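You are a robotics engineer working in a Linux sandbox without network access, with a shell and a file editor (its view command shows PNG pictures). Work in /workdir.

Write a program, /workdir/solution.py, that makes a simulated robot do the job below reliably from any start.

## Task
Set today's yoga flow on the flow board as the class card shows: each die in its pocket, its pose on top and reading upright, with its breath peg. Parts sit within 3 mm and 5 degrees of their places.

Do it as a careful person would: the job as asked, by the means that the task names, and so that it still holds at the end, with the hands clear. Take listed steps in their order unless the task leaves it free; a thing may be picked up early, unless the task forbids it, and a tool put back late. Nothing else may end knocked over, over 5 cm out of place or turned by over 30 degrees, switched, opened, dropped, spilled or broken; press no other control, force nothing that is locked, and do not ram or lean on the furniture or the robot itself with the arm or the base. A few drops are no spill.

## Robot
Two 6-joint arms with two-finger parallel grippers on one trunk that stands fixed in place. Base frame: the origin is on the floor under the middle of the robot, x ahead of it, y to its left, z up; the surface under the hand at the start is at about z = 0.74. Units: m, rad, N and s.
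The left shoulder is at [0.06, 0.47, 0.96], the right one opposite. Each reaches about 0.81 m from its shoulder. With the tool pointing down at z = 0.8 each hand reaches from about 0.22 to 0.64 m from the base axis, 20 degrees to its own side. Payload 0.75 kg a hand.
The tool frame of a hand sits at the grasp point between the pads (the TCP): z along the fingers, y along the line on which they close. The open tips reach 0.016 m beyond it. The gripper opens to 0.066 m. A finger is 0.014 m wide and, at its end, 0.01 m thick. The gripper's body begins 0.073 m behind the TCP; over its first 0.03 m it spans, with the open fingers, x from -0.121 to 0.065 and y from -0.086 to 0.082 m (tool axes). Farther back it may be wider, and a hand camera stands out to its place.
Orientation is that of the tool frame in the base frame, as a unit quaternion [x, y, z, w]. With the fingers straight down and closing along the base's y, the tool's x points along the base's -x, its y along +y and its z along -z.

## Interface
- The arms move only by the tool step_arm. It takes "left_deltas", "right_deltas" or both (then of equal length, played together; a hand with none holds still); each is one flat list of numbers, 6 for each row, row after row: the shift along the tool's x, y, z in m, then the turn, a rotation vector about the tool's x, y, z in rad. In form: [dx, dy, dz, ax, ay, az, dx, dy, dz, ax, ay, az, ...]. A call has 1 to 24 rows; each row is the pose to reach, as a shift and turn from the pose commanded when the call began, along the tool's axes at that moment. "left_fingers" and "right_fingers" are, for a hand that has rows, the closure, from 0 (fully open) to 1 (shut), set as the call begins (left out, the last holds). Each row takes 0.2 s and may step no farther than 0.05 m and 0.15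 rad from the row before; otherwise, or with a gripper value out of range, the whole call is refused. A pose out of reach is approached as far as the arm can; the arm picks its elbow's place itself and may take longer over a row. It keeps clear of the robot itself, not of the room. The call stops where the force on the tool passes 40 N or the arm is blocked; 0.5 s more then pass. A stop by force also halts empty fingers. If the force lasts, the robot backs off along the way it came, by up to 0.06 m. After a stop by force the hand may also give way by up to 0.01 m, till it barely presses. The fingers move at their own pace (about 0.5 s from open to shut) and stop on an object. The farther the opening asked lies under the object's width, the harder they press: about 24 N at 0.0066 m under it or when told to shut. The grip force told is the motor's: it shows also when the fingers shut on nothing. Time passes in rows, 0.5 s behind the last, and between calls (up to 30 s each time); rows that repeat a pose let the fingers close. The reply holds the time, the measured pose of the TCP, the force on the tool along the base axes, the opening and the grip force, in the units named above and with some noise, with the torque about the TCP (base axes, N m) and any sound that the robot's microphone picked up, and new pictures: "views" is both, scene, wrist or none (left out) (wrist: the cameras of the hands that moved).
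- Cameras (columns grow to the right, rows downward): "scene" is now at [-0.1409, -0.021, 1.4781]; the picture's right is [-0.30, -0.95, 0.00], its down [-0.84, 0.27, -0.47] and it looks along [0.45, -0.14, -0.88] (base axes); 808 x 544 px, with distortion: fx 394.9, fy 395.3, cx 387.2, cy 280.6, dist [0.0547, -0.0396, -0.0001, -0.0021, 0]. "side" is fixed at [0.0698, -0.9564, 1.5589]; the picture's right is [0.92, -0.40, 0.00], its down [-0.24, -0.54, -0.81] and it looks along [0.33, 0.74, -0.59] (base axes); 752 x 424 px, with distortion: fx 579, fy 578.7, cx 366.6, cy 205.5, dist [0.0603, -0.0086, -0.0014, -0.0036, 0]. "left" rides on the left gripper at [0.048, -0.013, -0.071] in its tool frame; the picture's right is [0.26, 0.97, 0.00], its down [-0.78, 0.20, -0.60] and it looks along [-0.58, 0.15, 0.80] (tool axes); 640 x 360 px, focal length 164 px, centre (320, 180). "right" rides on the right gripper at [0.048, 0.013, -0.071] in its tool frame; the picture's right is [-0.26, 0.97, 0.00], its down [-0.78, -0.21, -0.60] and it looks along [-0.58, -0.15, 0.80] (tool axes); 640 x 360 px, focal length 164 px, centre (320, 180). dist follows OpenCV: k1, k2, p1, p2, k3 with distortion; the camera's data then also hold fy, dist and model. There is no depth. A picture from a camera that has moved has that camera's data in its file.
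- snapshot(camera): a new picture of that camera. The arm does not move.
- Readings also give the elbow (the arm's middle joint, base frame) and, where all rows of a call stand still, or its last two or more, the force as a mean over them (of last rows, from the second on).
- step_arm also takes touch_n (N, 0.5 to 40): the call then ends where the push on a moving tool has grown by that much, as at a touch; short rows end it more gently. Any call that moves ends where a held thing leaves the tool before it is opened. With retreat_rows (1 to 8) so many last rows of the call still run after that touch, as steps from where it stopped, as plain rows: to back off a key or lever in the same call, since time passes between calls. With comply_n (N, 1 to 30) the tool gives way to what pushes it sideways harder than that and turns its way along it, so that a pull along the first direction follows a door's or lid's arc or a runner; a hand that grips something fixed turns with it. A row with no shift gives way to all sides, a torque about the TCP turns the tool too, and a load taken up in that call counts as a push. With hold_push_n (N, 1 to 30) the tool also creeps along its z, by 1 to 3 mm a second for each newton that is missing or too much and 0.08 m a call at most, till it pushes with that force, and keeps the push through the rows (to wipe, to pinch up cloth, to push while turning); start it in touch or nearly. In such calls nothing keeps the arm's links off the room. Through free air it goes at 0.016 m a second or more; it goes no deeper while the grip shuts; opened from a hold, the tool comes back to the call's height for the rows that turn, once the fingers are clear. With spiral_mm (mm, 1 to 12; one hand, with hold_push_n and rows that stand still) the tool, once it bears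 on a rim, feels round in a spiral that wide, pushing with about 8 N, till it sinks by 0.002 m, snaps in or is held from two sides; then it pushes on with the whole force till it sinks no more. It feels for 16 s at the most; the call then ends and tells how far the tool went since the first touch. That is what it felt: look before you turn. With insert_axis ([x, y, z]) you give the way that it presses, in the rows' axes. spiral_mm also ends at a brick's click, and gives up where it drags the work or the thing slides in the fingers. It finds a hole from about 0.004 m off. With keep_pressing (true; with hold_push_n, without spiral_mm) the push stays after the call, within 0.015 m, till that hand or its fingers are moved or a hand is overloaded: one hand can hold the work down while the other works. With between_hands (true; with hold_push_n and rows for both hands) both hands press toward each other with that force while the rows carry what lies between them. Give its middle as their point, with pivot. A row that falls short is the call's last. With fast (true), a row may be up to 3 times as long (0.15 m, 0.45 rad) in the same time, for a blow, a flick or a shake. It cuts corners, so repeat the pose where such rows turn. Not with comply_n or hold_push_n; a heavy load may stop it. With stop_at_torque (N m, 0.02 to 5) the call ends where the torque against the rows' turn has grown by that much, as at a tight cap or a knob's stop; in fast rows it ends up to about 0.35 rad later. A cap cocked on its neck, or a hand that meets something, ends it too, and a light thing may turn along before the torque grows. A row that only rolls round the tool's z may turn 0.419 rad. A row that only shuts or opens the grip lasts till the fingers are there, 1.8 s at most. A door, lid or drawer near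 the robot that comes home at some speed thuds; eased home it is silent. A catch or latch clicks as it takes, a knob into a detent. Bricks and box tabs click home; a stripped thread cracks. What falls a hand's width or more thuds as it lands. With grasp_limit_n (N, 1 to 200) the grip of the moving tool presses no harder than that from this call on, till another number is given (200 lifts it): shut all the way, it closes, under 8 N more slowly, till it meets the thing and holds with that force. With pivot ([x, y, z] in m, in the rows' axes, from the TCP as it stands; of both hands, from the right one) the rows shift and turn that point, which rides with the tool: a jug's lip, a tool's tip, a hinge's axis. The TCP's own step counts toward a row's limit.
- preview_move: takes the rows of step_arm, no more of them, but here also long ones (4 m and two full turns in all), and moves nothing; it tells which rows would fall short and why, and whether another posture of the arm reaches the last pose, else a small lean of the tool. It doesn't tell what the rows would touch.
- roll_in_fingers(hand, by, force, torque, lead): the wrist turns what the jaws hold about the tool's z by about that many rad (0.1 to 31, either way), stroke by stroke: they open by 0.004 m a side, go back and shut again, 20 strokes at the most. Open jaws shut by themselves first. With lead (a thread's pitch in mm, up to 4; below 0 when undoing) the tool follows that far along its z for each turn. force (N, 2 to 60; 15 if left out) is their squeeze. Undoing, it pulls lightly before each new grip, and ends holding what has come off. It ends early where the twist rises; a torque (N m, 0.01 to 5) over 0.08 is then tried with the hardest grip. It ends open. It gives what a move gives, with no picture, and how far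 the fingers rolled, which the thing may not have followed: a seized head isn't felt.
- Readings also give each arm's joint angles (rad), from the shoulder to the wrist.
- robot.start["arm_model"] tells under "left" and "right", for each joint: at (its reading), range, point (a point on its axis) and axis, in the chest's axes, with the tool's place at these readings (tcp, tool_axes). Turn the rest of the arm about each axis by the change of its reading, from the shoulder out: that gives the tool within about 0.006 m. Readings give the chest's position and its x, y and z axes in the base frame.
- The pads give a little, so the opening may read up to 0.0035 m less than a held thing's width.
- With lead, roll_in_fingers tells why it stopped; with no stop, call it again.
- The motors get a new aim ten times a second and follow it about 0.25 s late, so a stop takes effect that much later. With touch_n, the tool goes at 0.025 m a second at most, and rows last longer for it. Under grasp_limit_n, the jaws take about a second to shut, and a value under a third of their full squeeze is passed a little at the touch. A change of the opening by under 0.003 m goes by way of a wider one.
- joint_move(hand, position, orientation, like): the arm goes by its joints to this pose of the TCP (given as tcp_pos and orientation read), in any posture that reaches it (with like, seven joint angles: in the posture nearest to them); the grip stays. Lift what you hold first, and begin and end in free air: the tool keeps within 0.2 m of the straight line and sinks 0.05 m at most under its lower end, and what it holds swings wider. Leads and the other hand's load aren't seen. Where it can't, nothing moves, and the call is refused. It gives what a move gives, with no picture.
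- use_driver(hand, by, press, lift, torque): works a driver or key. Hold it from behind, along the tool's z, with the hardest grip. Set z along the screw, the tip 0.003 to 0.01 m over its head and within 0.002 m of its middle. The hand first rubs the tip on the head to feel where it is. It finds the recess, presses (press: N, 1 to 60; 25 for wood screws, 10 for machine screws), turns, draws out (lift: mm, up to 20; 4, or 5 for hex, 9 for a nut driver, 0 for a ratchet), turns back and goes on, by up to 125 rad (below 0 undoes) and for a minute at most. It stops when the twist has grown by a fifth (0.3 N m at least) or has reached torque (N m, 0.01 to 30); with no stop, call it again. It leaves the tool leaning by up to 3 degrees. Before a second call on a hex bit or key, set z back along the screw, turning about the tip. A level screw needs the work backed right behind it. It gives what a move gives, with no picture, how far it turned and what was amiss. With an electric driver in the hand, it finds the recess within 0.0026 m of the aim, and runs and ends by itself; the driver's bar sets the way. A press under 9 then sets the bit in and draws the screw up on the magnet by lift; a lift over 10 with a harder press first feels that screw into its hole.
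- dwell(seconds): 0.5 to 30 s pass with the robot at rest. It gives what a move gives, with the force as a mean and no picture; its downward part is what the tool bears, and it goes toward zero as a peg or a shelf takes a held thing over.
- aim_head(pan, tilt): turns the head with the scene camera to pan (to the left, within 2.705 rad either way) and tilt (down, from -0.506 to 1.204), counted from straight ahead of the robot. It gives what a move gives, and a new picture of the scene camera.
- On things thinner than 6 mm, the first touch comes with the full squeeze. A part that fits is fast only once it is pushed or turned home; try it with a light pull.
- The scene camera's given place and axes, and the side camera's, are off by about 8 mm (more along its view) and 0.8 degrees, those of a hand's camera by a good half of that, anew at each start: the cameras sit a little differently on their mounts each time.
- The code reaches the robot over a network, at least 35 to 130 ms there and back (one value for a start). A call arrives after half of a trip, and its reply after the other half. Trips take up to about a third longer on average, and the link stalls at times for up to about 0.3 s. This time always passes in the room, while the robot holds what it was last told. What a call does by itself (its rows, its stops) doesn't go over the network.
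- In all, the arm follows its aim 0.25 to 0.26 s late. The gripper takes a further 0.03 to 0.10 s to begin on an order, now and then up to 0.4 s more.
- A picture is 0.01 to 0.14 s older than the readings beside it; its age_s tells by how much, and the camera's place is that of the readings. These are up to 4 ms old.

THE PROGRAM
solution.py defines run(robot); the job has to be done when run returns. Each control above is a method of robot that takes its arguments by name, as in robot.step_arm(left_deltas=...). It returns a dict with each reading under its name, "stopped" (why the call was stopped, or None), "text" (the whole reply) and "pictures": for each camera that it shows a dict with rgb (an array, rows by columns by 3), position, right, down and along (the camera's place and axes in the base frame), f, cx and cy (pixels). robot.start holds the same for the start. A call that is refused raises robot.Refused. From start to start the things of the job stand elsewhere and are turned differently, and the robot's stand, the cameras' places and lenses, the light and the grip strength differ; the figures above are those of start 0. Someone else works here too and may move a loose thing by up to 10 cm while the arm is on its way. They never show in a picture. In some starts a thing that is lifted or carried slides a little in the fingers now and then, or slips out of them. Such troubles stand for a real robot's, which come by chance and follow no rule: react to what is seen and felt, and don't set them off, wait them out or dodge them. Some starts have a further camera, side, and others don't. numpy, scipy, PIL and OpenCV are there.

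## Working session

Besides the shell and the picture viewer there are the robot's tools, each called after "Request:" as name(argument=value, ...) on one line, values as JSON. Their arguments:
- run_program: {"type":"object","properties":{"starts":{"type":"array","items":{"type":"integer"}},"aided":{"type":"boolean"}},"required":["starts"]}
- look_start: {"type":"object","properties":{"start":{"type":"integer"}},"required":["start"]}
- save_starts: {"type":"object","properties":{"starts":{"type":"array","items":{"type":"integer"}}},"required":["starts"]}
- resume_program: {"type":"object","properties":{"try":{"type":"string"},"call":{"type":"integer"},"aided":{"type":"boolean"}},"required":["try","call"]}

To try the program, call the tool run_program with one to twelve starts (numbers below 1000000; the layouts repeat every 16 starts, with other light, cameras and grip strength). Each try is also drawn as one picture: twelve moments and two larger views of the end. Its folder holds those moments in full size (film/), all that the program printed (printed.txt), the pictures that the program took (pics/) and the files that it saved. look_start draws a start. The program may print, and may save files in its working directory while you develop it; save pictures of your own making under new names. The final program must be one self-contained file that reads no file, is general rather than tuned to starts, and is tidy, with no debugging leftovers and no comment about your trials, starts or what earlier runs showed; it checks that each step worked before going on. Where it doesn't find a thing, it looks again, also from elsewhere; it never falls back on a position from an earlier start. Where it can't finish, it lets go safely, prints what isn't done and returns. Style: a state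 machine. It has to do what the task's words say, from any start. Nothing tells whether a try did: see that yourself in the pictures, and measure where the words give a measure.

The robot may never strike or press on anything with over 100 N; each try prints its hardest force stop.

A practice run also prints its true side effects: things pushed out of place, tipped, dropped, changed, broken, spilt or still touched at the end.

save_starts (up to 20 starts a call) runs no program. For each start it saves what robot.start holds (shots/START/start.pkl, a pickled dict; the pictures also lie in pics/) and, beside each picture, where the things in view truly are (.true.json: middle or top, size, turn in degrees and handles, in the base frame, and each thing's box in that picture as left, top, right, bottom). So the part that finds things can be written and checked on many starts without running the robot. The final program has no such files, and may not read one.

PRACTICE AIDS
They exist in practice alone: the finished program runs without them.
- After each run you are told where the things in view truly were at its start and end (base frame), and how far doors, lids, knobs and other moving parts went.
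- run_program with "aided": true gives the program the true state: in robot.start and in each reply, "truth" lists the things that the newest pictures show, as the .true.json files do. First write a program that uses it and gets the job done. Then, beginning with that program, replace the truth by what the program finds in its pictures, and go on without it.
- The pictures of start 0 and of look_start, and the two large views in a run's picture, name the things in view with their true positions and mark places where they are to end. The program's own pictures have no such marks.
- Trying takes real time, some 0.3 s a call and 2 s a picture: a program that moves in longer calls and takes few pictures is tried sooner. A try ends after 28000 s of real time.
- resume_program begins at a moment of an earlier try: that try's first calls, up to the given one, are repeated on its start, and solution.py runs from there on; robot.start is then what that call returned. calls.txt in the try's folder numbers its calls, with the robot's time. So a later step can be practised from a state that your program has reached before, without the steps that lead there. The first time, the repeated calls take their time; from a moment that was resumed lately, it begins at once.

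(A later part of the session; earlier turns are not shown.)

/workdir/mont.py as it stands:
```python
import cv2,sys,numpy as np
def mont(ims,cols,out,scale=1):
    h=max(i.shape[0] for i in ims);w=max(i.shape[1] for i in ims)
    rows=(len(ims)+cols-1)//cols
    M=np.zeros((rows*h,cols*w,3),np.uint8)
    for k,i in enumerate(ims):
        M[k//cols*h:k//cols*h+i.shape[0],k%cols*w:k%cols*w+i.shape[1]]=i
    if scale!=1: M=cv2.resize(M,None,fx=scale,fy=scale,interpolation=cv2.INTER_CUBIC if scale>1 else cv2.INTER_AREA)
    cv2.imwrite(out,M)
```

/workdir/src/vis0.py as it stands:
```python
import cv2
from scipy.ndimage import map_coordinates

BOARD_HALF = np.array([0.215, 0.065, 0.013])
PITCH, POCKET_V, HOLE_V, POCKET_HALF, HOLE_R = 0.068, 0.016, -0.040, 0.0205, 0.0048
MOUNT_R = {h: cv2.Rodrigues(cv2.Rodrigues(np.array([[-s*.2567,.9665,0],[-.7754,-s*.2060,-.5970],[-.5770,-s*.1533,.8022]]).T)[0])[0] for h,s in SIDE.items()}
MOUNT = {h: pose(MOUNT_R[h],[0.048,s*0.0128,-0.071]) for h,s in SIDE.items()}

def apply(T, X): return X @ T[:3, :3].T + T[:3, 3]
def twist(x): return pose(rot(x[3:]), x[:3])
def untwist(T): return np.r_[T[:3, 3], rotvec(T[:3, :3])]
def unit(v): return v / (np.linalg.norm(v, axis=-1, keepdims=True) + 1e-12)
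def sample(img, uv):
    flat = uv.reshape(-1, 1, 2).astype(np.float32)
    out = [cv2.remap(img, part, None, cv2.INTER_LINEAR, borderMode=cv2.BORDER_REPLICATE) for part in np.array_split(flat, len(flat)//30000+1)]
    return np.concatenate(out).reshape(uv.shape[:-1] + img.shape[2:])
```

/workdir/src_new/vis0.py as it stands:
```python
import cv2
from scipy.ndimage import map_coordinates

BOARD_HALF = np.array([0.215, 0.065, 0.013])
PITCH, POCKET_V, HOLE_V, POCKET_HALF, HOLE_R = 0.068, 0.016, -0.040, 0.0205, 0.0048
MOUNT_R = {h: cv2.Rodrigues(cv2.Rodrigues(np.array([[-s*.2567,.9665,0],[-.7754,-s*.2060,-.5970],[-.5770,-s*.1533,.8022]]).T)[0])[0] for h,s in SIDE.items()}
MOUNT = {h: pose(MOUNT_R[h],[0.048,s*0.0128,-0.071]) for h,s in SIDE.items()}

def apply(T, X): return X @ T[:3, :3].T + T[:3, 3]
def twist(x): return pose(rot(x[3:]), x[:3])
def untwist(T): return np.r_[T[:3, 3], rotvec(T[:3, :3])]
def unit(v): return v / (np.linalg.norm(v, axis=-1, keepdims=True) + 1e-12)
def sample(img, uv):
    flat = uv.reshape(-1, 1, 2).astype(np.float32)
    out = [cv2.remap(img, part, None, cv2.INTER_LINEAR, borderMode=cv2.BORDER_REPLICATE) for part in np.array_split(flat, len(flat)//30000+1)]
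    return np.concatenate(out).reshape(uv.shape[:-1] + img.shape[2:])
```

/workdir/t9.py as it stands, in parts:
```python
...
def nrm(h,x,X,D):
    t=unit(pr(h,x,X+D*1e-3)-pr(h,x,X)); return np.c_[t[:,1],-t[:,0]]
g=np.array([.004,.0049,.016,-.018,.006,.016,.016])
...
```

```bash
cd /workdir; sed -i 's/return np.c_\[t\[:,1\],-t\[:,0\]\]/return np.c_[-t[:,1],t[:,0]]/' t9.py; python3 t9.py
```

```text
[  4.5   5.2  14.1 -19.9   5.3  15.9  16.8] 0.17300525461462918 0.9805555555555556
[  4.1   5.3  16.  -21.9   5.9  15.7  18.3] 0.1606680687522759 0.9800925925925925
[  4.    5.2  16.6 -22.5   6.1  15.7  18.5] 0.1798872352935087 0.9810185185185184
[  4.1   5.2  16.4 -22.3   6.   15.7  18.4] 0.18198626549306296 0.9805555555555556
[ 0.2 -0.8 -0.1 -1.2  3.6  1.6] [ 2.8  2.9  4.2  5.1  9.2  5. ]
[[ -1.    0.   -4.2  -3.5  14.1   1.1]
 [  2.4   1.8   1.9  -3.9  13.8  -6.1]
 [ -1.4   1.6   2.6   3.8 -10.5   1.4]
 [  4.6   0.8  -1.8  -5.7   2.3   3.9]
 [  2.6  -0.7   0.1   2.6   2.4  -1. ]
 [ -1.1  -0.4  -4.7  -1.7  18.2  -0.4]
 [  4.1   1.4  -5.6  -0.   -4.8   0.1]
 [  2.7  -1.8   3.1  -6.2  17.5   4.6]
 [  2.5   1.4   1.4   3.8  -5.3   2.1]]
```

```bash
cd /workdir; cat > src/vis.py <<'E'


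# ---------------------------------------------------------------- pictures and model fitting

def camera_mount(hand):
    """Nominal pose of a hand's camera in the tool frame."""
    s = SIDE[hand]
    axes = np.array([[-s * 0.2567, 0.9665, 0], [-0.7754, -s * 0.2060, -0.5970], [-0.5770, -s * 0.1533, 0.8022]]).T
    return pose(rot(rotvec(axes)), [0.048, s * 0.0128, -0.071])


def picture_pose(picture):
    axes = np.c_[picture["right"], picture["down"], picture["along"]]
    return pose(rot(rotvec(axes)), picture["position"])


def sample(image, uv):
    flat = np.clip(uv, -1e4, 1e4).reshape(-1, 1, 2).astype(np.float32)
    if not len(flat):
        return np.zeros(uv.shape[:-1] + image.shape[2:], np.float32)
    parts = [cv2.remap(image, part, None, cv2.INTER_LINEAR, borderMode=cv2.BORDER_REPLICATE)
             for part in np.array_split(flat, len(flat) // 30000 + 1)]
    return np.concatenate(parts).reshape(uv.shape[:-1] + image.shape[2:])


def finger_points(shape, width, side):
    """Points given as (x, distance outward from the tip's face, z) in mm, placed on one finger."""
    return (np.asarray(shape) * 1e-3 + [0, width / 2, 0]) * [1, side, 1]


class View:
    """One picture as a pinhole camera at pose T; `blocked` marks what the fingers hide."""

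    def __init__(self, picture, T, gain=1.0):
        rgb = np.ascontiguousarray(picture["rgb"])
        self.f = np.array([picture["f"], picture.get("fy", picture["f"])], float)
        self.c = np.array([picture["cx"], picture["cy"]], float)
        if picture.get("dist") is not None:
            K = np.array([[self.f[0], 0, self.c[0]], [0, self.f[1], self.c[1]], [0, 0, 1]])
            rgb = cv2.undistort(rgb, K, np.asarray(picture["dist"], float))
        self.rgb = cv2.GaussianBlur(rgb.astype(np.float32), (0, 0), 0.6) * np.float32(gain)
        self.T = T
        self.blocked = np.zeros(rgb.shape[:2], np.uint8)
        self.maps = {}

    def pixels(self, Y):
        return Y[..., :2] / np.maximum(Y[..., 2:], 1e-3) * self.f + self.c

    def project(self, X):
        return self.pixels(apply(inv(self.T), X))

    def on_plane(self, uv, z):
        """Where the rays through these pixels meet the level plane at height z."""
        rays = np.concatenate([(uv - self.c) / self.f, np.ones(np.shape(uv)[:-1] + (1,))], -1) @ self.T[:3, :3].T
        return self.T[:3, 3] + rays * ((z - self.T[2, 3]) / np.minimum(rays[..., 2:], -1e-3))

    def draw(self, mask, Y):
        """Fills the outline of the convex body with corners Y (camera frame) into the mask."""
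        Y = Y[Y[:, 2] > 0.004]
        if len(Y) > 2:
            hull = cv2.convexHull(np.clip(self.pixels(Y), -4000, 4000).astype(np.float32))
            cv2.fillConvexPoly(mask, np.round(hull * 4).astype(np.int32), 1, shift=2)
        return mask

    def block_fingers(self, mount, width):
        for side in (-1, 1):
            for piece in FINGER_PIECES:
                self.draw(self.blocked, apply(inv(mount), finger_points(piece, width, side)))
        self.blocked = cv2.dilate(self.blocked, np.ones((3, 3), np.uint8))

    def clear(self, uv, mask=None):
        """Which pixels lie in the picture and are not hidden."""
        mask = self.blocked if mask is None else mask
        h, w = mask.shape
        u, v = np.round(np.clip(np.moveaxis(uv, -1, 0), -9, 9999)).astype(int)
        return (u > 0) & (u < w - 1) & (v > 0) & (v < h - 1) & (mask[np.clip(v, 0, h - 1), np.clip(u, 0, w - 1)] == 0)

    def colour(self, name):
        """How much each pixel looks like that material, from 0 to 1."""
        if name not in self.maps:
            if "hsv" not in self.maps:
                self.maps["hsv"] = cv2.cvtColor(cv2.GaussianBlur(self.rgb, (0, 0), 0.5), cv2.COLOR_RGB2HSV)
            self.maps[name] = likeness(self.maps["hsv"], name)
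        return self.maps[name]


def ramp(x, low, high):
    return np.clip((x - low) / (high - low), 0, 1)


def likeness(hsv, name):
    hue, sat, value = hsv[..., 0], hsv[..., 1], hsv[..., 2]
    if name == "black":
        return ramp(value, 0.72 * GREY, 0.5 * GREY) * ramp(sat, 0.6, 0.45)
    centre, spread, pale, deep = COLOURS[name]
    off = np.abs((hue - centre + 180) % 360 - 180)
    return ramp(off, spread + 4, spread - 2) * ramp(sat, pale, deep) * ramp(value, 0.12 * GREY, 0.25 * GREY)


def image_normals(view, T, X, along, toward):
    """Pixels of edge points X and the picture's unit normals of the edges, on the side of `toward`."""
    Y = apply(T, X)
    uv = view.pixels(Y)
    t = unit(view.pixels(Y + 1e-4 * along @ T[:3, :3].T) - uv)
    n = np.c_[-t[:, 1], t[:, 0]]
    n *= np.sign(((view.pixels(Y + 1e-4 * toward @ T[:3, :3].T) - uv) * n).sum(1))[:, None]
    return uv, n, Y[:, 2] > 0.012


def scan_lines(uv, n, reach):
    steps = np.arange(-reach - 2, reach + 2.01, 0.5)
    return steps, uv[:, None] + steps[None, :, None] * n[:, None]


def strongest(steps, strength, reach):
    """Sub-pixel place and height of the best peak of each scan line, near peaks preferred."""
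    offsets = steps[1:-1]
    weighted = strength * (np.abs(offsets) <= reach + 0.01) * (1 - 0.3 * (offsets / reach) ** 2)
    i = np.clip(weighted.argmax(1), 1, len(offsets) - 2)
    rows = np.arange(len(i))
    a, b, c = strength[rows, i - 1], strength[rows, i], strength[rows, i + 1]
    shift = 0.25 * (a - c) / np.minimum(a - 2 * b + c, -1e-9)
    return offsets[i] + np.clip(shift, -0.5, 0.5), b * (np.abs(shift) < 0.5) * (weighted.max(1) > 0)


def bright_edges(view, T, X, along, bright, reach, mask, least=0.035):
    """Matches edge points to steps in brightness that rise toward `bright`."""
    uv, n, ahead = image_normals(view, T, X, along, bright)
    steps, lines = scan_lines(uv, n, reach)
    seen = ahead & view.clear(uv, mask)
    level = sample(view.rgb, lines)[..., :2].mean(-1)
    free = view.clear(lines, mask)
    rise = (level[:, 2:] - level[:, :-2]) / (level.max(1, keepdims=True) + 10) * (free[:, 2:] & free[:, :-2])
    offset, height = strongest(steps, rise, reach)
    return X[seen], (uv + offset[:, None] * n)[seen], n[seen], ramp(height, least * 0.6, least * 2)[seen]


def colour_edges(view, T, X, along, outward, reach, mask, name):
    """Matches outline points to the places where the material `name` ends."""
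    uv, n, ahead = image_normals(view, T, X, along, outward)
    steps, lines = scan_lines(uv, n, reach)
    seen = ahead & view.clear(uv, mask) & view.clear(uv + 1.5 * n, mask)
    rgb = sample(view.rgb, lines)
    member = view.colour(name)
    ends = sample(member, lines[:, 1:-1] - 1.75 * n[:, None]) - sample(member, lines[:, 1:-1] + 1.75 * n[:, None])
    change = rgb[:, 2:] - rgb[:, :-2]
    if name != "black":
        change = change - 0.7 * change.mean(-1, keepdims=True)
    free = view.clear(lines, mask)
    strength = np.linalg.norm(change, axis=-1) * ramp(ends, 0.1, 0.45) * (free[:, 2:] & free[:, :-2])
    offset, height = strongest(steps, strength, reach)
    return X[seen], (uv + offset[:, None] * n)[seen], n[seen], ramp(height, 0.01 * GREY, 0.04 * GREY)[seen]


def joined(*matches):
    return [np.concatenate(part) for part in zip(*matches)]


def weighted(match, factor):
    return match[:3] + (match[3] * factor,)


def belief(shift, turn, axes=np.eye(3)):
    """Information matrix of a pose from its spreads (m, rad) along the given axes."""
    A = np.kron(np.eye(2), axes)
    return A @ np.diag(1 / np.r_[np.broadcast_to(shift, 3), np.broadcast_to(turn, 3)] ** 2) @ A.T


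class Fit:
    """A model's pose in the camera frame, with how well the picture bore it out."""

    def __init__(self, T, support, count, information):
        self.T, self.support, self.count, self.information = T, support, count, information


def fit_pose(view, T, match, reaches, prior, pivot, expected=None):
    """Robust least squares on the matches; `prior` ties the pose to `expected`, turning about `pivot`."""
    expected = T if expected is None else expected
    centre = pose(p=pivot)
    fit = Fit(T, 0.0, 0, prior)
    for reach in reaches:
        X, uv, n, w = match(T, reach)
        if len(X) < 6:
            return Fit(T, 0.0, 0, prior)
        scale = max(0.5, reach / 4)
        for _ in range(4):
            Y = apply(T, X)
            r = ((view.pixels(Y) - uv) * n).sum(1)
            g = n * view.f / Y[:, 2:]
            g = np.c_[g, -(g * Y[:, :2]).sum(1) / Y[:, 2]]
            J = np.c_[g, np.cross(Y - pivot, g)]
            weight = w / (1 + (r / scale) ** 2) ** 2 / (2 * scale) ** 2
            H = J.T @ (J * weight[:, None]) + prior
            e = untwist(inv(centre) @ T @ inv(expected) @ centre)
            T = centre @ twist(-np.linalg.solve(H, J.T @ (weight * r) + prior @ e)) @ inv(centre) @ T
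        good = (np.abs(r) < 0.9) & (w > 0.02)
        fit = Fit(T, good.mean(), int(good.sum()), H)
    return fit


def fit_mount(view, hand, width):
    """Pose of the camera in the tool frame, from the outline of the finger tips."""
    X, along, outward = [], [], []
    for side in (-1, 1):
        for a, b, count, first, last in FINGER_OUTLINE:
            a, b = finger_points([a, b], width, side)
            X.append(a + (b - a) * np.linspace(first, last, count)[:, None])
            along.append(np.tile(unit(b - a), (count, 1)))
            outward.append(side * np.cross(along[-1], X[-1] - camera_mount(hand)[:3, 3]))
    X, along, outward = np.concatenate(X), np.concatenate(along), unit(np.concatenate(outward))
    T = inv(camera_mount(hand))
    _, n, _ = image_normals(view, T, X, along, outward)
    shifts = grid(*[np.linspace(-0.012, 0.012, 21)] * 3)
    uv = view.pixels(apply(T, X) + shifts[:, None])
    level = np.log(view.rgb.mean(2) + 12)
    score = np.clip(sample(level, uv + 2 * n) - sample(level, uv - 2 * n), -0.5, 0.7).mean(1)
    T = pose(p=shifts[score.argmax()]) @ T
    fit = fit_pose(view, T, lambda T, reach: bright_edges(view, T, X, along, outward, reach, view.blocked),
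                   (3, 2, 2), belief(0.01, 0.002), apply(T, TIP))
    return inv(fit.T), fit.support


# ---------------------------------------------------------------- outlines of the things

def box_creases(half, spacing):
    """Points on a box's twelve edges, with the normals of the two faces that meet there."""
    rows = []
    for k in range(3):
        i, j = (k + 1) % 3, (k + 2) % 3
        count = max(2, int(2 * half[k] / spacing))
        for t in (np.arange(count) + 0.5) / count * 2 - 1:
            for si, sj in ((1, 1), (1, -1), (-1, 1), (-1, -1)):
                a, b = si * np.eye(3)[i], sj * np.eye(3)[j]
                rows.append([(a + b + t * np.eye(3)[k]) * half, a, b])
    return np.moveaxis(np.array(rows), 1, 0)


def rounded_outline(creases, radius, eye):
    """The part of the creases, rounded with that radius, that forms the outline seen from `eye`."""
    X, a, b = creases
    along = np.cross(a, b)
    n = unit(np.cross(along, X - eye))
    n *= np.sign((n * (a + b)).sum(1))[:, None]
    keep = ((n * a).sum(1) >= 0) & ((n * b).sum(1) >= 0)
    return (X + radius * n)[keep], along[keep], n[keep]


def board_rims():
    """Points on the rims of the pockets and holes, with the direction away from the opening."""
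    rows = []
    for slot in range(SLOTS):
        for angle in np.arange(4) * np.pi / 2:
            for t in np.linspace(-0.85, 0.85, 10):
                rows.append([pocket_point(slot) + rz(angle) @ [POCKET_HALF, t * POCKET_HALF, 0], rz(angle)[:, 0], [0] * 3])
        for angle in np.arange(16) * np.pi / 8:
            rows.append([hole_point(slot) + HOLE_RADIUS * rz(angle)[:, 0], rz(angle)[:, 0], [1] * 3])
    X, away, hole = np.moveaxis(np.array(rows, float), 1, 0)
    return X, away, hole[:, 0] > 0


def pocket_point(slot):
    return np.array([(slot - 2.5) * PITCH, POCKET_V, 0])


def hole_point(slot):
    return np.array([(slot - 2.5) * PITCH, HOLE_V, 0])


BOARD_RIMS = board_rims()
BOARD_CREASES = box_creases(BOARD_HALF - BOARD_ROUND, 0.007)
BOARD_CREASES[0] -= [0, 0, BOARD_HALF[2]]


def board_matches(view, mask):
    """The board's frame lies in the middle of its top, x from slot 1 to 6 and y toward the numbers."""
    def match(T, reach):
        eye = inv(T)[:3, 3]
        X, away, hole = BOARD_RIMS
        overhung = ((eye - X) * away).sum(1) > 0.03 * eye[2]
        along = np.cross(away, UP)
        return joined(
            bright_edges(view, T, X[overhung], along[overhung], away[overhung], reach, mask),
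            weighted(bright_edges(view, T, *(part[hole & ~overhung] for part in (X, along, away)), reach, mask), 0.4),
            weighted(colour_edges(view, T, *rounded_outline(BOARD_CREASES, BOARD_ROUND, eye), reach, mask, "wood"), 0.5))
    return match
E
cat > src/head.py <<'E'
import base64
import zlib

import cv2
import numpy as np
from scipy.spatial.transform import Rotation

UP = np.array([0.0, 0.0, 1.0])
TABLE = 0.74
GREY = 100.0
SLOTS = 6
BOARD_HALF = np.array([0.215, 0.065, 0.013])
BOARD_ROUND = 0.002
BOARD_TOP = TABLE + 0.026
PITCH, POCKET_V, POCKET_HALF, HOLE_V, HOLE_RADIUS = 0.068, 0.016, 0.0205, -0.040, 0.0048
COLOURS = {"wood": (33, 12, 0.17, 0.3), "red": (357, 11, 0.4, 0.6), "orange": (23, 9, 0.6, 0.72), "yellow": (50, 9, 0.55, 0.7),
           "green": (108, 28, 0.3, 0.45), "teal": (183, 17, 0.35, 0.55), "blue": (220, 14, 0.45, 0.62), "purple": (274, 22, 0.28, 0.42)}
TIP = np.array([0.004, 0, 0.0164])
FINGER_OUTLINE = [((9.3, 0, 16.4), (-1.1, 0, 16.4), 4, 0.25, 0.75), ((-1.1, 0, 16.4), (-22.3, 6, -40), 14, 0.08, 0.9),
                  ((15.7, 18.4, -20), (9.3, 0, 16.4), 12, 0.1, 0.92)]
FINGER_PIECES = [
    [(9.3, 0, 16.4), (-1.1, 0, 16.4), (-22.3, 6, -40), (18.8, 5.7, -36), (15.7, 18.4, -20), (-14, 18.4, -20), (19, 24, -34), (-22, 26, -42)],
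    [(x, y, z) for x, z in ((18.8, -36), (24, -44), (25.5, -49), (24, -54), (19, -57.5), (-19, -57.5), (-25, -52), (-25, -45)) for y in (6.5, 27)],
    [(x, y, z) for x in (-19, 19) for y in (7.7, 27) for z in (-57, -72)]]
E
cat > src/geo.py <<'E'


# ---------------------------------------------------------------- geometry

def rx(a):
    c, s = np.cos(a), np.sin(a)
    return np.array([[1.0, 0, 0], [0, c, -s], [0, s, c]])


def ry(a):
    c, s = np.cos(a), np.sin(a)
    return np.array([[c, 0, s], [0, 1.0, 0], [-s, 0, c]])


def rz(a):
    c, s = np.cos(a), np.sin(a)
    return np.array([[c, -s, 0], [s, c, 0], [0, 0, 1.0]])


def rot(v):
    return cv2.Rodrigues(np.array(v, float))[0]


def rotvec(R):
    return Rotation.from_matrix(R).as_rotvec()


def pose(R=np.eye(3), p=(0, 0, 0)):
    T = np.eye(4)
    T[:3, :3], T[:3, 3] = R, p
    return T


def inv(T):
    return pose(T[:3, :3].T, -T[:3, :3].T @ T[:3, 3])


def apply(T, X):
    return X @ T[:3, :3].T + T[:3, 3]


def twist(x):
    return pose(rot(x[3:]), x[:3])


def untwist(T):
    return np.r_[T[:3, 3], rotvec(T[:3, :3])]


def unit(v):
    return v / (np.linalg.norm(v, axis=-1, keepdims=True) + 1e-12)


def grid(*axes):
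    return np.stack(np.meshgrid(*axes, indexing="ij"), -1).reshape(-1, len(axes))


def heading(v):
    return np.arctan2(v[1], v[0])


def wrap(angle, period=2 * np.pi):
    return (angle + period / 2) % period - period / 2


def tool(p, yaw=0.0, tilt=0.0):
    """Tool pose with the fingers down, leaning out toward `yaw` by `tilt` (the camera's side goes down)."""
    return pose(rz(yaw) @ ry(np.pi - tilt), p)


# ---------------------------------------------------------------- arm kinematics

SIDE = {"left": -1.0, "right": 1.0}
SHOULDER = {"left": np.array([0.06, 0.47, 0.96]), "right": np.array([0.06, -0.47, 0.96])}
UPPER, BEND, FORE, HAND = 0.30585, 0.19595, 0.300, 0.1997
Q_LOW = np.array([-3.054, -1.815, 0.035, -3.054, -1.833, -3.054])
Q_HIGH = np.array([3.054, 1.222, 3.107, 3.054, 2.199, 3.054])


def fk(hand, q):
    s = SIDE[hand]
    A = rz(s * q[0])
    F = A @ ry(q[1] + q[2])
    R = F @ rz(s * q[3]) @ ry(q[4]) @ rz(s * q[5])
    return pose(R, SHOULDER[hand] + UPPER * (A @ ry(q[1] + BEND))[:, 2] + FORE * F[:, 2] + HAND * R[:, 2])


def ik(hand, T):
    """Joint angles with the elbow up and the wrist bent down, or None out of reach."""
    s = SIDE[hand]
    w = T[:3, 3] - HAND * T[:3, 2] - SHOULDER[hand]
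    cosine = (w @ w - UPPER ** 2 - FORE ** 2) / (2 * UPPER * FORE)
    if abs(cosine) >= 1:
        return None
    elbow = np.arccos(cosine)
    lean = np.arctan2(np.hypot(w[0], w[1]), w[2]) - np.arctan2(FORE * np.sin(elbow), UPPER + FORE * cosine)
    M = (rz(heading(w)) @ ry(lean + elbow)).T @ T[:3, :3]
    return np.array([s * heading(w), lean - BEND, elbow + BEND, s * np.arctan2(M[1, 2], M[0, 2]),
                     np.arccos(np.clip(M[2, 2], -1, 1)), s * np.arctan2(M[2, 1], -M[2, 0])])
E
cat > dev.py <<'E'
import pickle,json,glob,sys,time
from mont import mont
import os
for _m in ['head','geo','vis','see','arm','plan','job']:
    if os.path.exists(f'src/{_m}.py'): exec(compile(open(f'src/{_m}.py').read(),f'src/{_m}.py','exec'))
np.set_printoptions(precision=1,suppress=True,linewidth=200,sign=' ')
def rd(r,h): return pose(Rotation.from_quat(r[h+'_orientation']).as_matrix(), r[h+'_tcp_pos'])
def canvas(view,z=2): return cv2.resize(np.clip(view.rgb[...,::-1],0,255).astype(np.uint8),None,fx=z,fy=z,interpolation=cv2.INTER_CUBIC)
def dots(im,uv,col,z=2,r=1):
    for u in uv:
        if np.abs(u).max()<3000: cv2.circle(im,(int((u[0]+.5)*z*8-4),int((u[1]+.5)*z*8-4)),r*8,col,-1,shift=3)
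E
cat > t10.py <<'E'
from dev import *
def shaken(view,T,pivot,mask,span):
    eye=inv(T)[:3,3]; X,al,out=rounded_outline(BOARD_CREASES,BOARD_ROUND,eye); uv,n,ok=image_normals(view,T,X,al,out)
    W=cv2.GaussianBlur(view.colour('wood'),(0,0),2); best=[]
    C=pose(p=pivot)
    for w in grid(*[np.linspace(-span,span,7)]*3):
        Tk=C@pose(rot(w))@inv(C)@T; u=view.pixels(apply(Tk,X[ok])); c=view.clear(u,mask)
        best.append((((sample(W,u-5*n[ok])-sample(W,u+5*n[ok]))*c).sum(),Tk))
    best.sort(key=lambda b:-b[0]); return [b[1] for b in best[:5]]
out={};ims=[]
for st in (0,2,5):
    L=pickle.load(open(f'runs/004_start{st}/log.pkl','rb')); b=[t for t in L[0][2] if t['name']=='flow board'][0]
    B=pose(rz(np.radians(b['yaw'])),b['centre'][:2]+[.766]); S=pickle.load(open(f'shots/{st}/start.pkl','rb'))
    for h in SIDE:
        v=View(S['pictures'][h],None); mount,sup=fit_mount(v,h,.066)
        px=v.rgb[:150].reshape(-1,3); ch=px/px.sum(1,keepdims=True); g=px[(np.abs(ch-1/3).max(1)<.07)&(px.mean(1)>50)]; gain=GREY/np.median(g,0)
        print(st,h,untwist(inv(camera_mount(h))@mount)*1e3,sup,gain); rows=[]
        for t,c,r in L[1:]:
            if isinstance(t,tuple) and t[1]==h and r['pictures']:
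                Tt=rd(r,h); v=View(r['pictures'][h],Tt@mount,gain); v.block_fingers(mount,.066); T0=inv(v.T)@B; pv=inv(mount)[:3,3]
                f=max((fit_pose(v,T,board_matches(v,v.blocked),(10,7,5,3,2,2),belief(.008,.08),pv,T0) for T in shaken(v,T0,pv,v.blocked,.11)),key=lambda f:f.count)
                Ttrue=B@inv(f.T)@inv(mount); q=ik(h,Tt)
                e=np.r_[Ttrue[:3,3]-Tt[:3,3],rotvec(Ttrue[:3,:3]@Tt[:3,:3].T)]
                rows.append((q,Tt,Ttrue,f.support,f.count))
                if st==2: print('   ',e[:3]*1e3,np.degrees(e[3:]),'%.2f %d'%(f.support,f.count),np.degrees(q).round())
                if len(rows)==3:
                    im=canvas(v,1); X,uv,n,w=board_matches(v,v.blocked)(f.T,2); dots(im,v.pixels(apply(f.T,X)),(0,255,0),1); im[v.blocked>0]=im[v.blocked>0]//2+np.array([90,0,0],np.uint8); ims.append(im)
        out[st,h]=rows
pickle.dump(out,open('v/field.pkl','wb')); mont(ims,2,'v/a.png',1.25)
E
time python3 t10.py
```

```text
0 left [-10.3 -11.6  10.4   0.   -0.   -0.1] 0.13333333333333333 [ 1.1  1.   1. ]
0 right [10.1  8.2 -1.1 -0.   0.  -0.1] 0.16666666666666666 [ 0.9  1.   1. ]
2 left [-7.2  3.4 11.9  0.  -0.   0.1] 0.18333333333333332 [ 1.3  1.3  1.3]
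    [-5.  15.   0.6] [ 0.7  1.2  0.2] 0.99 218 [ 27.  28.  87.  30.  36. -48.]
    [-12.9   1.9  10.1] [ 1.7 -0.2  1.9] 0.98 194 [ 41.  47.  54. -18.  72.  68.]
    [-9.3  0.8 11.5] [ 1.9  0.7  1.7] 0.95 87 [29. 43. 57. -7. 77. 59.]
    [-6.4 11.1 10.6] [ 2.2  0.3  1.8] 0.97 182 [25. 44. 52.  0. 78. -2.]
    [  5.9  15.6   4.6] [ 1.8  0.6  1.2] 0.95 270 [ 32.  49.  53.  22.  68. -68.]
    [  3.9  14.9   3.9] [ 1.7  0.9  1.3] 0.92 228 [ 16.  51.  46.  27.  77. -74.]
    [  7.7  14.    4.1] [ 1.8  1.   1. ] 0.85 268 [ 25.  46.  64.  26.  68. -82.]
    [-4.2 15.7  3.7] [ 1.5  0.4  1.5] 0.99 147 [ 30.  54.  38.  14.  64. -32.]
    [  3.6  14.4  10.6] [ 1.9  0.1  1.4] 0.96 345 [ 31.  43.  63.   6.  69. -46.]
    [ 1.  16.8 -3.1] [ 1.6  0.9  0.9] 0.99 179 [ 35.  61.  32.  34.  62. -54.]
    [-7.8 13.1  7.3] [ 1.6  0.1  1.9] 0.99 185 [31. 57. 37.  1. 69. -3.]
    [-10.    1.6  12.4] [ 2.2  0.3  1.7] 0.95 140 [34. 48. 55. -6. 78. 61.]
    [-12.8   1.8   6.8] [ 1.5 -0.1  2.4] 1.00 65 [ 37.  57.  31. -22.  77.  55.]
    [  2.8  14.9   5. ] [ 1.8  0.4  1.5] 0.99 237 [ 23.  48.  44.  22.  78. -65.]
2 right [-12.6 -11.7  11.1   0.    0.    0.1] 0.23333333333333334 [ 1.3  1.3  1.4]
    [-16.  -10.7  18.7] [ 0.8 -0.9 -3.7] 0.88 299 [ 20.  43.  64.  43.  60. -79.]
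    [-16.1   1.7  24.3] [ 2.2 -1.5 -2.9] 0.89 281 [ 36.  55.  35.  14.  76. -39.]
    [-10.1  10.3  -0.1] [ 4.4 -6.4 -0.3] 0.35 97 [ 50.  59.  38. -12.  50.  20.]
    [-16.5   4.1  21.7] [ 2.  -1.9 -2.6] 0.97 367 [ 32.  55.  29.   7.  92. -51.]
    [ 1.2  1.6  1.5] [ 7.5 -4.   3.8] 0.31 76 [43. 63. 32. -6. 55. 12.]
    [-13.5  -6.4  21.6] [ 1.3 -1.4 -3.4] 0.92 339 [ 25.  41.  62.  30.  69. -73.]
    [-14.6   8.5  24.7] [ 2.1 -1.5 -2.6] 0.80 272 [ 35.  55.  34.   5.  84. -32.]
    [-18.1   1.1  22.5] [ 3.2 -1.5 -2.1] 0.80 201 [ 40.  60.  30.  12.  63. -23.]
    [-16.6   2.4  23.3] [ 1.9 -2.1 -3. ] 0.70 201 [ 26.  42.  64.  17.  54. -41.]
    [ 0.5  2.1  2.7] [ 3.2 -0.9 -0.7] 0.64 69 [ 46.  50.  51. -30.  51.  50.]
    [ 4.5  5.7  1.3] [ 4.3 -3.9  0.4] 0.60 40 [ 40.  54.  44. -28.  68.  63.]
    [-4.3  1.1  4.4] [ 6.  -0.7 -2. ] 0.33 99 [35. 58. 30. -1. 86.  6.]
    [-14.5 -13.4  16.3] [ 0.2 -1.  -3.7] 0.93 336 [ 19.  43.  71.  49.  61. -96.]
    [-16.4   0.9  23.5] [ 2.2 -1.8 -2.7] 0.91 289 [ 35.  62.  28.  13.  79. -45.]
5 left [-11.9  11.6   3.1  -0.   -0.    0. ] 0.11666666666666667 [ 1.2  1.2  1.2]
5 right [-11.8 -12.1  11.8   0.    0.    0. ] 0.11666666666666667 [ 1.   0.9  0.9]
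real	0m30.847s
user	0m30.386s
sys	0m0.437s
```

View /workdir/v/a.png

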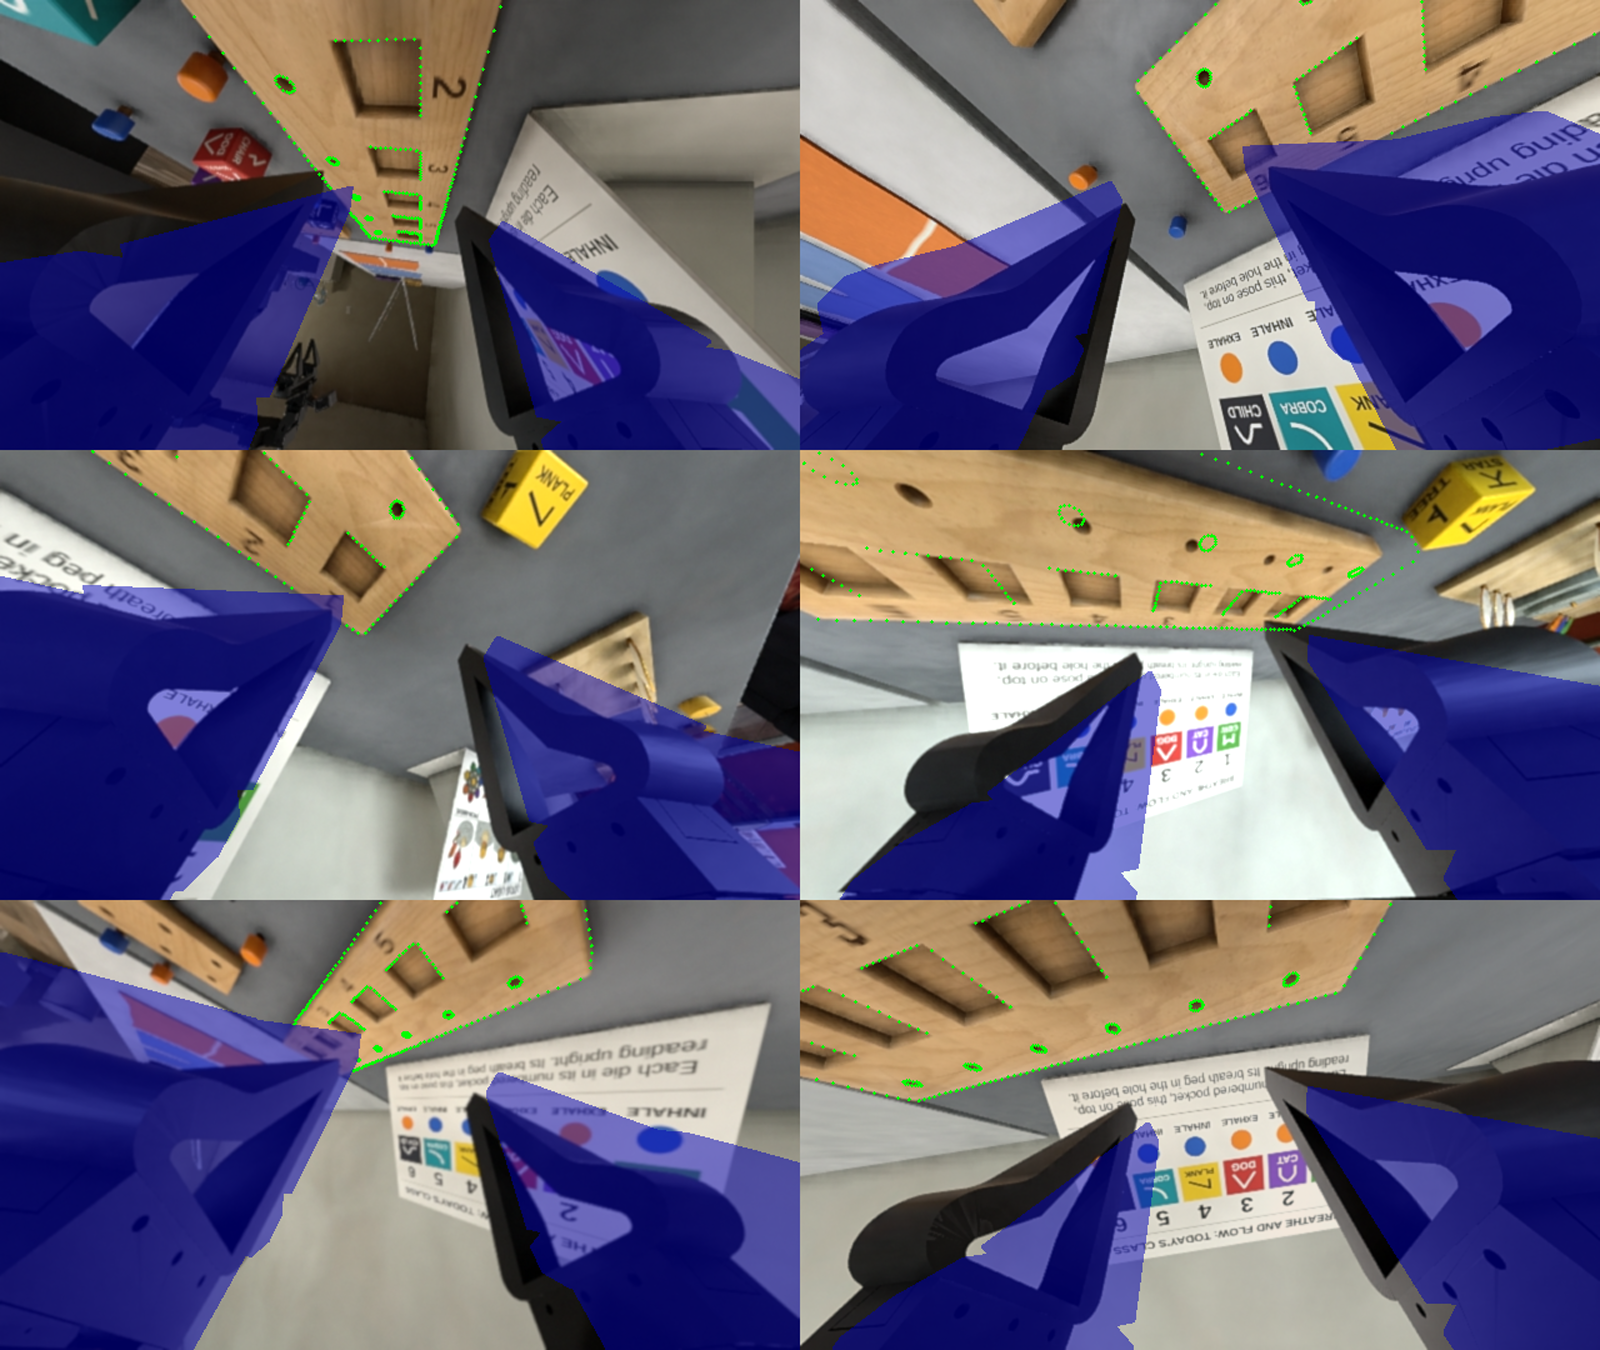

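```bash
cd /workdir; sed -i 's/outward.append(side \* np.cross/outward.append(-side * np.cross/' src/vis.py; sed -i 's/if st==2: print/if st==2 and h=="right" or st==0 and h=="left": print/; s/mont(ims,2,.v\/a.png.,1.25)/mont(ims[:4],2,"v\/a.png",1.1)/' t10.py; python3 t10.py
```

```text
0 left [ 3.8 -2.1  0.5 -0.1  0.1 -0.4] 0.8333333333333334 [ 1.1  1.   1. ]
    [-0.6 -5.1 -0.1] [ 3.3 -3.8 -3.4] 1.00 171 [44. 57. 32. -4. 70. 11.]
    [ 0.8 -8.3  4. ] [ 3.8 -2.5 -4.5] 1.00 129 [ 45.  36.  69. -27.  54.  54.]
    [-3.6 -3.6 -8.6] [ 2.9 -3.2 -3.5] 0.95 277 [ 22.  56.  49.  40.  74. -90.]
    [ 1.5 -2.9  0.2] [ 3.2 -2.7 -4. ] 0.99 277 [33. 43. 50. -1. 85. 32.]
    [-1.5 -1.7 -4.1] [ 3.  -2.8 -4.6] 0.97 353 [ 22.  26.  88.  28.  62. -83.]
    [-3.4 -6.  -2.9] [ 3.5 -3.6 -4.6] 0.96 213 [ 32.  29.  89.  30.  34. -49.]
    [ 0.4 -5.2  0.8] [ 3.2 -3.3 -4.3] 0.82 282 [ 48.  48.  52. -11.  69.  44.]
    [ 1.6 -4.1  1. ] [ 3.  -2.6 -3.5] 0.98 288 [44. 56. 31. -9. 88. 53.]
    [-0.1 -8.2  1.9] [ 4.  -2.3 -5. ] 1.00 141 [ 29.  33.  86. -11.  35.  19.]
    [-1.  -3.  -4.7] [ 2.9 -3.5 -4.2] 0.99 289 [ 33.  32.  75.  21.  63. -62.]
    [ 3.4 -2.5  0.3] [ 2.6 -1.8 -4.3] 1.00 226 [ 34.  38.  63.  -2.  88. -14.]
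    [-4.8 -5.2 -6.3] [ 3.2 -4.  -4.2] 0.93 212 [ 31.  39.  76.  43.  44. -72.]
    [ 0.8 -3.9  0.4] [ 3.4 -2.9 -4.7] 0.99 250 [31. 31. 76. -1. 62.  4.]
    [-3.7 -3.7 -5.7] [ 3.1 -4.2 -3.5] 1.00 207 [ 27.  42.  57.  32.  69. -72.]
0 right [ 1.  -1.2  3.2  0.1 -0.1  0.4] 0.8666666666666667 [ 0.9  1.   1. ]
2 left [ 1.2  3.5 -2.6  0.   0.3 -0.1] 0.9166666666666666 [ 1.3  1.3  1.3]
2 right [-0.1 -0.4 -6.4  0.  -0.2  0.1] 0.9833333333333333 [ 1.3  1.3  1.4]
    [-1.7 -1.   2.2] [ 0.8 -1.1 -3.7] 0.94 289 [ 20.  43.  64.  43.  60. -79.]
    [-2.6  4.   5.3] [ 2.  -1.3 -3. ] 0.98 275 [ 36.  55.  35.  14.  76. -39.]
    [-6.9  6.8  7. ] [ 3.4 -1.3 -1.3] 0.87 250 [ 50.  59.  38. -12.  50.  20.]
    [-3.9  4.3  1.6] [ 1.9 -1.9 -2.6] 0.98 371 [ 32.  55.  29.   7.  92. -51.]
    [-5.7  5.4  7. ] [ 3.  -1.5 -1.7] 0.89 247 [43. 63. 32. -6. 55. 12.]
    [-1.3  1.7  2.9] [ 1.2 -1.4 -3.4] 0.93 341 [ 25.  41.  62.  30.  69. -73.]
    [-2.8  5.3  4.1] [ 2.  -1.6 -2.6] 0.99 263 [ 35.  55.  34.   5.  84. -32.]
    [-3.9  3.2  6.8] [ 2.6 -1.2 -2.6] 1.00 245 [ 40.  60.  30.  12.  63. -23.]
    [-1.9  2.4  4.6] [ 1.8 -2.1 -3. ] 0.92 194 [ 26.  42.  64.  17.  54. -41.]
    [-7.3  8.5  5.9] [ 3.3 -1.1 -0.5] 1.00 137 [ 46.  50.  51. -30.  51.  50.]
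    [-4.9  7.6  3.5] [ 2.8 -2.  -1. ] 0.96 75 [ 40.  54.  44. -28.  68.  63.]
    [-4.2  5.9  3.7] [ 1.9 -2.2 -2.5] 0.94 224 [35. 58. 30. -1. 86.  6.]
    [-1.6 -0.9  0.3] [ 0.2 -1.  -3.7] 0.92 334 [ 19.  43.  71.  49.  61. -96.]
    [-3.2  3.5  3.6] [ 2.2 -1.8 -2.8] 0.97 276 [ 35.  62.  28.  13.  79. -45.]
5 left [-2.4  3.8 -2.3 -0.2 -0.1  0.9] 0.9166666666666666 [ 1.2  1.2  1.2]
5 right [ 1.  -1.  -0.4  0.1  0.1  0.4] 0.75 [ 1.   0.9  0.9]
```

View /workdir/v/a.png

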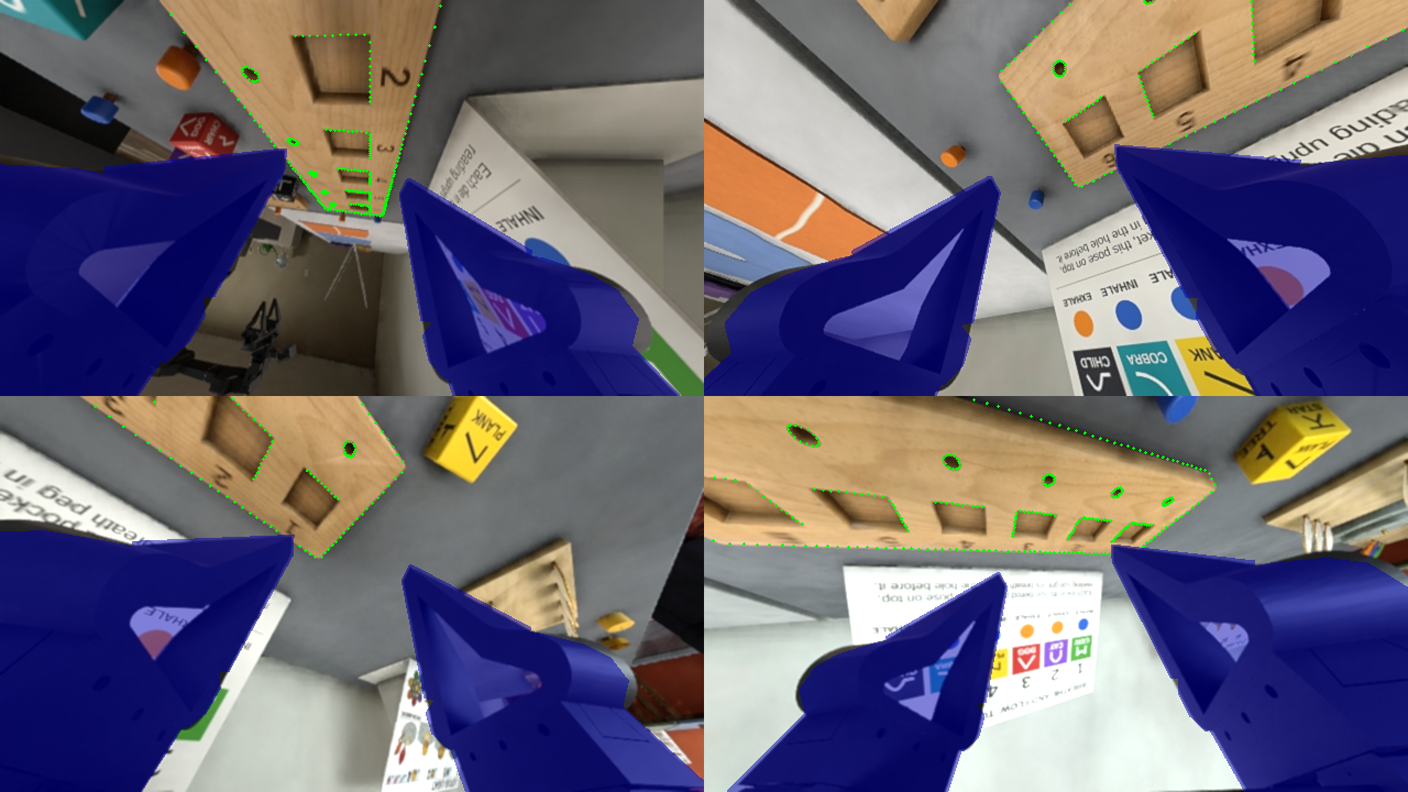

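```bash
cd /workdir; cat > t11.py <<'E'
from dev import *
F=pickle.load(open('v/field.pkl','rb'))
def jac(h,q):
    T=fk(h,q); J=[]
    for j in range(6):
        d=np.zeros(6); d[j]=1e-5; U=fk(h,q+d); J.append(np.r_[U[:3,3]-T[:3,3],rotvec(U[:3,:3]@T[:3,:3].T)]/1e-5)
    return np.array(J).T
def blocks(h,q,T):
    J=jac(h,q); R=T[:3,:3]; I=np.eye(3); Z=np.zeros((3,3)); A=rz(SIDE[h]*q[0]); p=T[:3,3]-[.45,0,.8]
    sk=lambda p:np.array([np.cross(e,p) for e in I]).T
    U=(A@ry(q[1]+BEND))[:,2]; Fo=(A@ry(q[1]+q[2]))[:,2]; el=T[:3,3]-SHOULDER[h]-UPPER*U
    return dict(joint=J*.02, wrot=np.r_[Z,I]*.05, wpos=np.r_[I,Z]*.005, trot=np.r_[Z,R]*.02, tpos=np.r_[R,Z]*.004, brot=np.r_[sk(p),I]*.01, arot=np.r_[Z,A]*.03,apos=np.r_[A,Z]*.005,
      rotonly=np.r_[0*J[:3],J[3:]]*.03, posonly=np.r_[J[:3],0*J[3:]]*.01,
      grav=np.c_[J[:,1]*(np.sin(q[1]+BEND)+np.sin(q[1]+q[2])),J[:,2]*np.sin(q[1]+q[2]),J[:,3]*J[2,3]*5,J[:,4]*J[2,4]*5]*.01,
      gain=J*(q-[.5,.8,1,0,1.2,0])*.01, sinj=np.c_[J*np.sin(q),J*np.cos(q)]*.01,
      lin=np.c_[np.kron(p,np.r_[I,Z])*.02,np.kron(p,np.r_[Z,I])*.05])
W=np.r_[[1/.0007]*3,[1/.003]*3]
for names in [['wrot','wpos'],['joint'],['joint','wpos','tpos','trot'],['wrot','wpos','tpos','trot'],['wrot','wpos','tpos','trot','brot'],['wrot','wpos','tpos','trot','joint'],['wrot','wpos','tpos','trot','joint','brot'],['wrot','wpos','tpos','trot','joint','brot','grav'],['wrot','wpos','tpos','trot','joint','brot','gain'],['wrot','wpos','tpos','trot','joint','brot','lin'],['arot','wpos','tpos','trot','joint','brot'],['rotonly','wpos','tpos','trot','joint','brot'],['wrot','wpos','tpos','trot','joint','brot','rotonly','arot','apos'],['wpos','tpos','trot','joint','brot','sinj']]:
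    o=[]
    for (st,h),rows in F.items():
        rows=[r for r in rows if r[3]>.8 and r[4]>100]
        A=np.array([np.concatenate([blocks(h,r[0],r[1])[n] for n in names],1)*W[:,None] for r in rows]); y=np.array([np.r_[r[2][:3,3]-r[1][:3,3],rotvec(r[2][:3,:3]@r[1][:3,:3].T)]*W for r in rows]); e=[]
        for k in range(len(rows)):
            a=np.concatenate(np.delete(A,k,0)); x=np.linalg.solve(a.T@a+np.eye(a.shape[1]),a.T@np.delete(y,k,0).ravel()); e.append((A[k]@x-y[k])/W)
        e=np.array(e); o.append('%.1f/%.2f'%(np.sqrt((e[:,:3]**2).sum(1).mean())*1e3,np.degrees(np.sqrt((e[:,3:]**2).sum(1).mean()))))
    print(' '.join(o),names)
for (st,h),rows in F.items():
    e=np.array([np.r_[(r[2][:3,3]-r[1][:3,3])*1e3,np.degrees(rotvec(r[2][:3,:3]@r[1][:3,:3].T))] for r in rows if r[3]>.8]); print(st,h,len(e),e.mean(0),e.std(0))
E
python3 t11.py
```

```text
5.0/0.97 3.8/1.31 2.8/0.83 4.2/1.43 3.8/0.61 2.0/0.67 ['wrot', 'wpos']
1.2/0.50 2.1/0.56 1.4/0.52 3.6/1.01 1.8/0.66 1.5/0.50 ['joint']
1.1/0.34 0.7/0.31 1.1/0.32 1.2/0.29 1.0/0.22 0.8/0.29 ['joint', 'wpos', 'tpos', 'trot']
4.7/0.77 3.5/1.11 2.8/0.58 3.0/1.23 3.3/0.50 1.5/0.61 ['wrot', 'wpos', 'tpos', 'trot']
4.9/0.77 3.6/1.11 2.6/0.58 2.4/1.23 3.1/0.50 1.4/0.61 ['wrot', 'wpos', 'tpos', 'trot', 'brot']
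1.1/0.35 0.7/0.30 1.1/0.34 1.1/0.30 0.9/0.19 0.8/0.32 ['wrot', 'wpos', 'tpos', 'trot', 'joint']
1.0/0.35 0.7/0.30 1.1/0.34 1.1/0.30 0.8/0.18 0.8/0.31 ['wrot', 'wpos', 'tpos', 'trot', 'joint', 'brot']
1.1/0.35 0.7/0.29 1.2/0.34 1.2/0.31 0.7/0.19 0.8/0.34 ['wrot', 'wpos', 'tpos', 'trot', 'joint', 'brot', 'grav']
1.0/0.36 0.8/0.32 1.1/0.29 1.1/0.30 0.8/0.19 0.8/0.34 ['wrot', 'wpos', 'tpos', 'trot', 'joint', 'brot', 'gain']
1.0/0.37 0.8/0.28 0.9/0.22 1.1/0.29 0.8/0.19 0.8/0.32 ['wrot', 'wpos', 'tpos', 'trot', 'joint', 'brot', 'lin']
1.0/0.36 0.7/0.28 1.0/0.31 1.1/0.29 0.8/0.17 0.8/0.31 ['arot', 'wpos', 'tpos', 'trot', 'joint', 'brot']
1.0/0.35 0.7/0.30 1.1/0.34 1.0/0.29 0.8/0.18 0.8/0.31 ['rotonly', 'wpos', 'tpos', 'trot', 'joint', 'brot']
1.0/0.36 0.8/0.27 1.0/0.33 1.0/0.31 0.8/0.17 0.8/0.34 ['wrot', 'wpos', 'tpos', 'trot', 'joint', 'brot', 'rotonly', 'arot', 'apos']
1.0/0.34 0.7/0.31 1.1/0.29 1.0/0.28 0.8/0.20 0.7/0.32 ['wpos', 'tpos', 'trot', 'joint', 'brot', 'sinj']
0 left 14 [-0.7 -4.5 -1.7  3.2 -3.1 -4.2] [ 2.3  1.9  3.5  0.4  0.7  0.5]
0 right 14 [ 1.1 -1.8 -0.6 -3.   0.3  2.8] [ 2.3  1.8  2.2  0.6  0.6  0.8]
2 left 14 [ 0.1  1.2 -1.   1.7  0.4  1.4] [ 1.5  0.9  2.   0.4  0.5  0.5]
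2 right 14 [-3.7  4.   4.2  2.1 -1.5 -2.5] [ 1.9  2.7  2.   0.9  0.4  0.9]
5 left 14 [ 2.4  2.9  5.3 -3.2  1.5  2.9] [ 2.4  1.9  2.5  0.2  0.6  0.3]
5 right 14 [-0.7  1.1  2.   1.  -0.1  0.6] [ 1.5  0.9  0.8  0.3  0.4  0.4]
```

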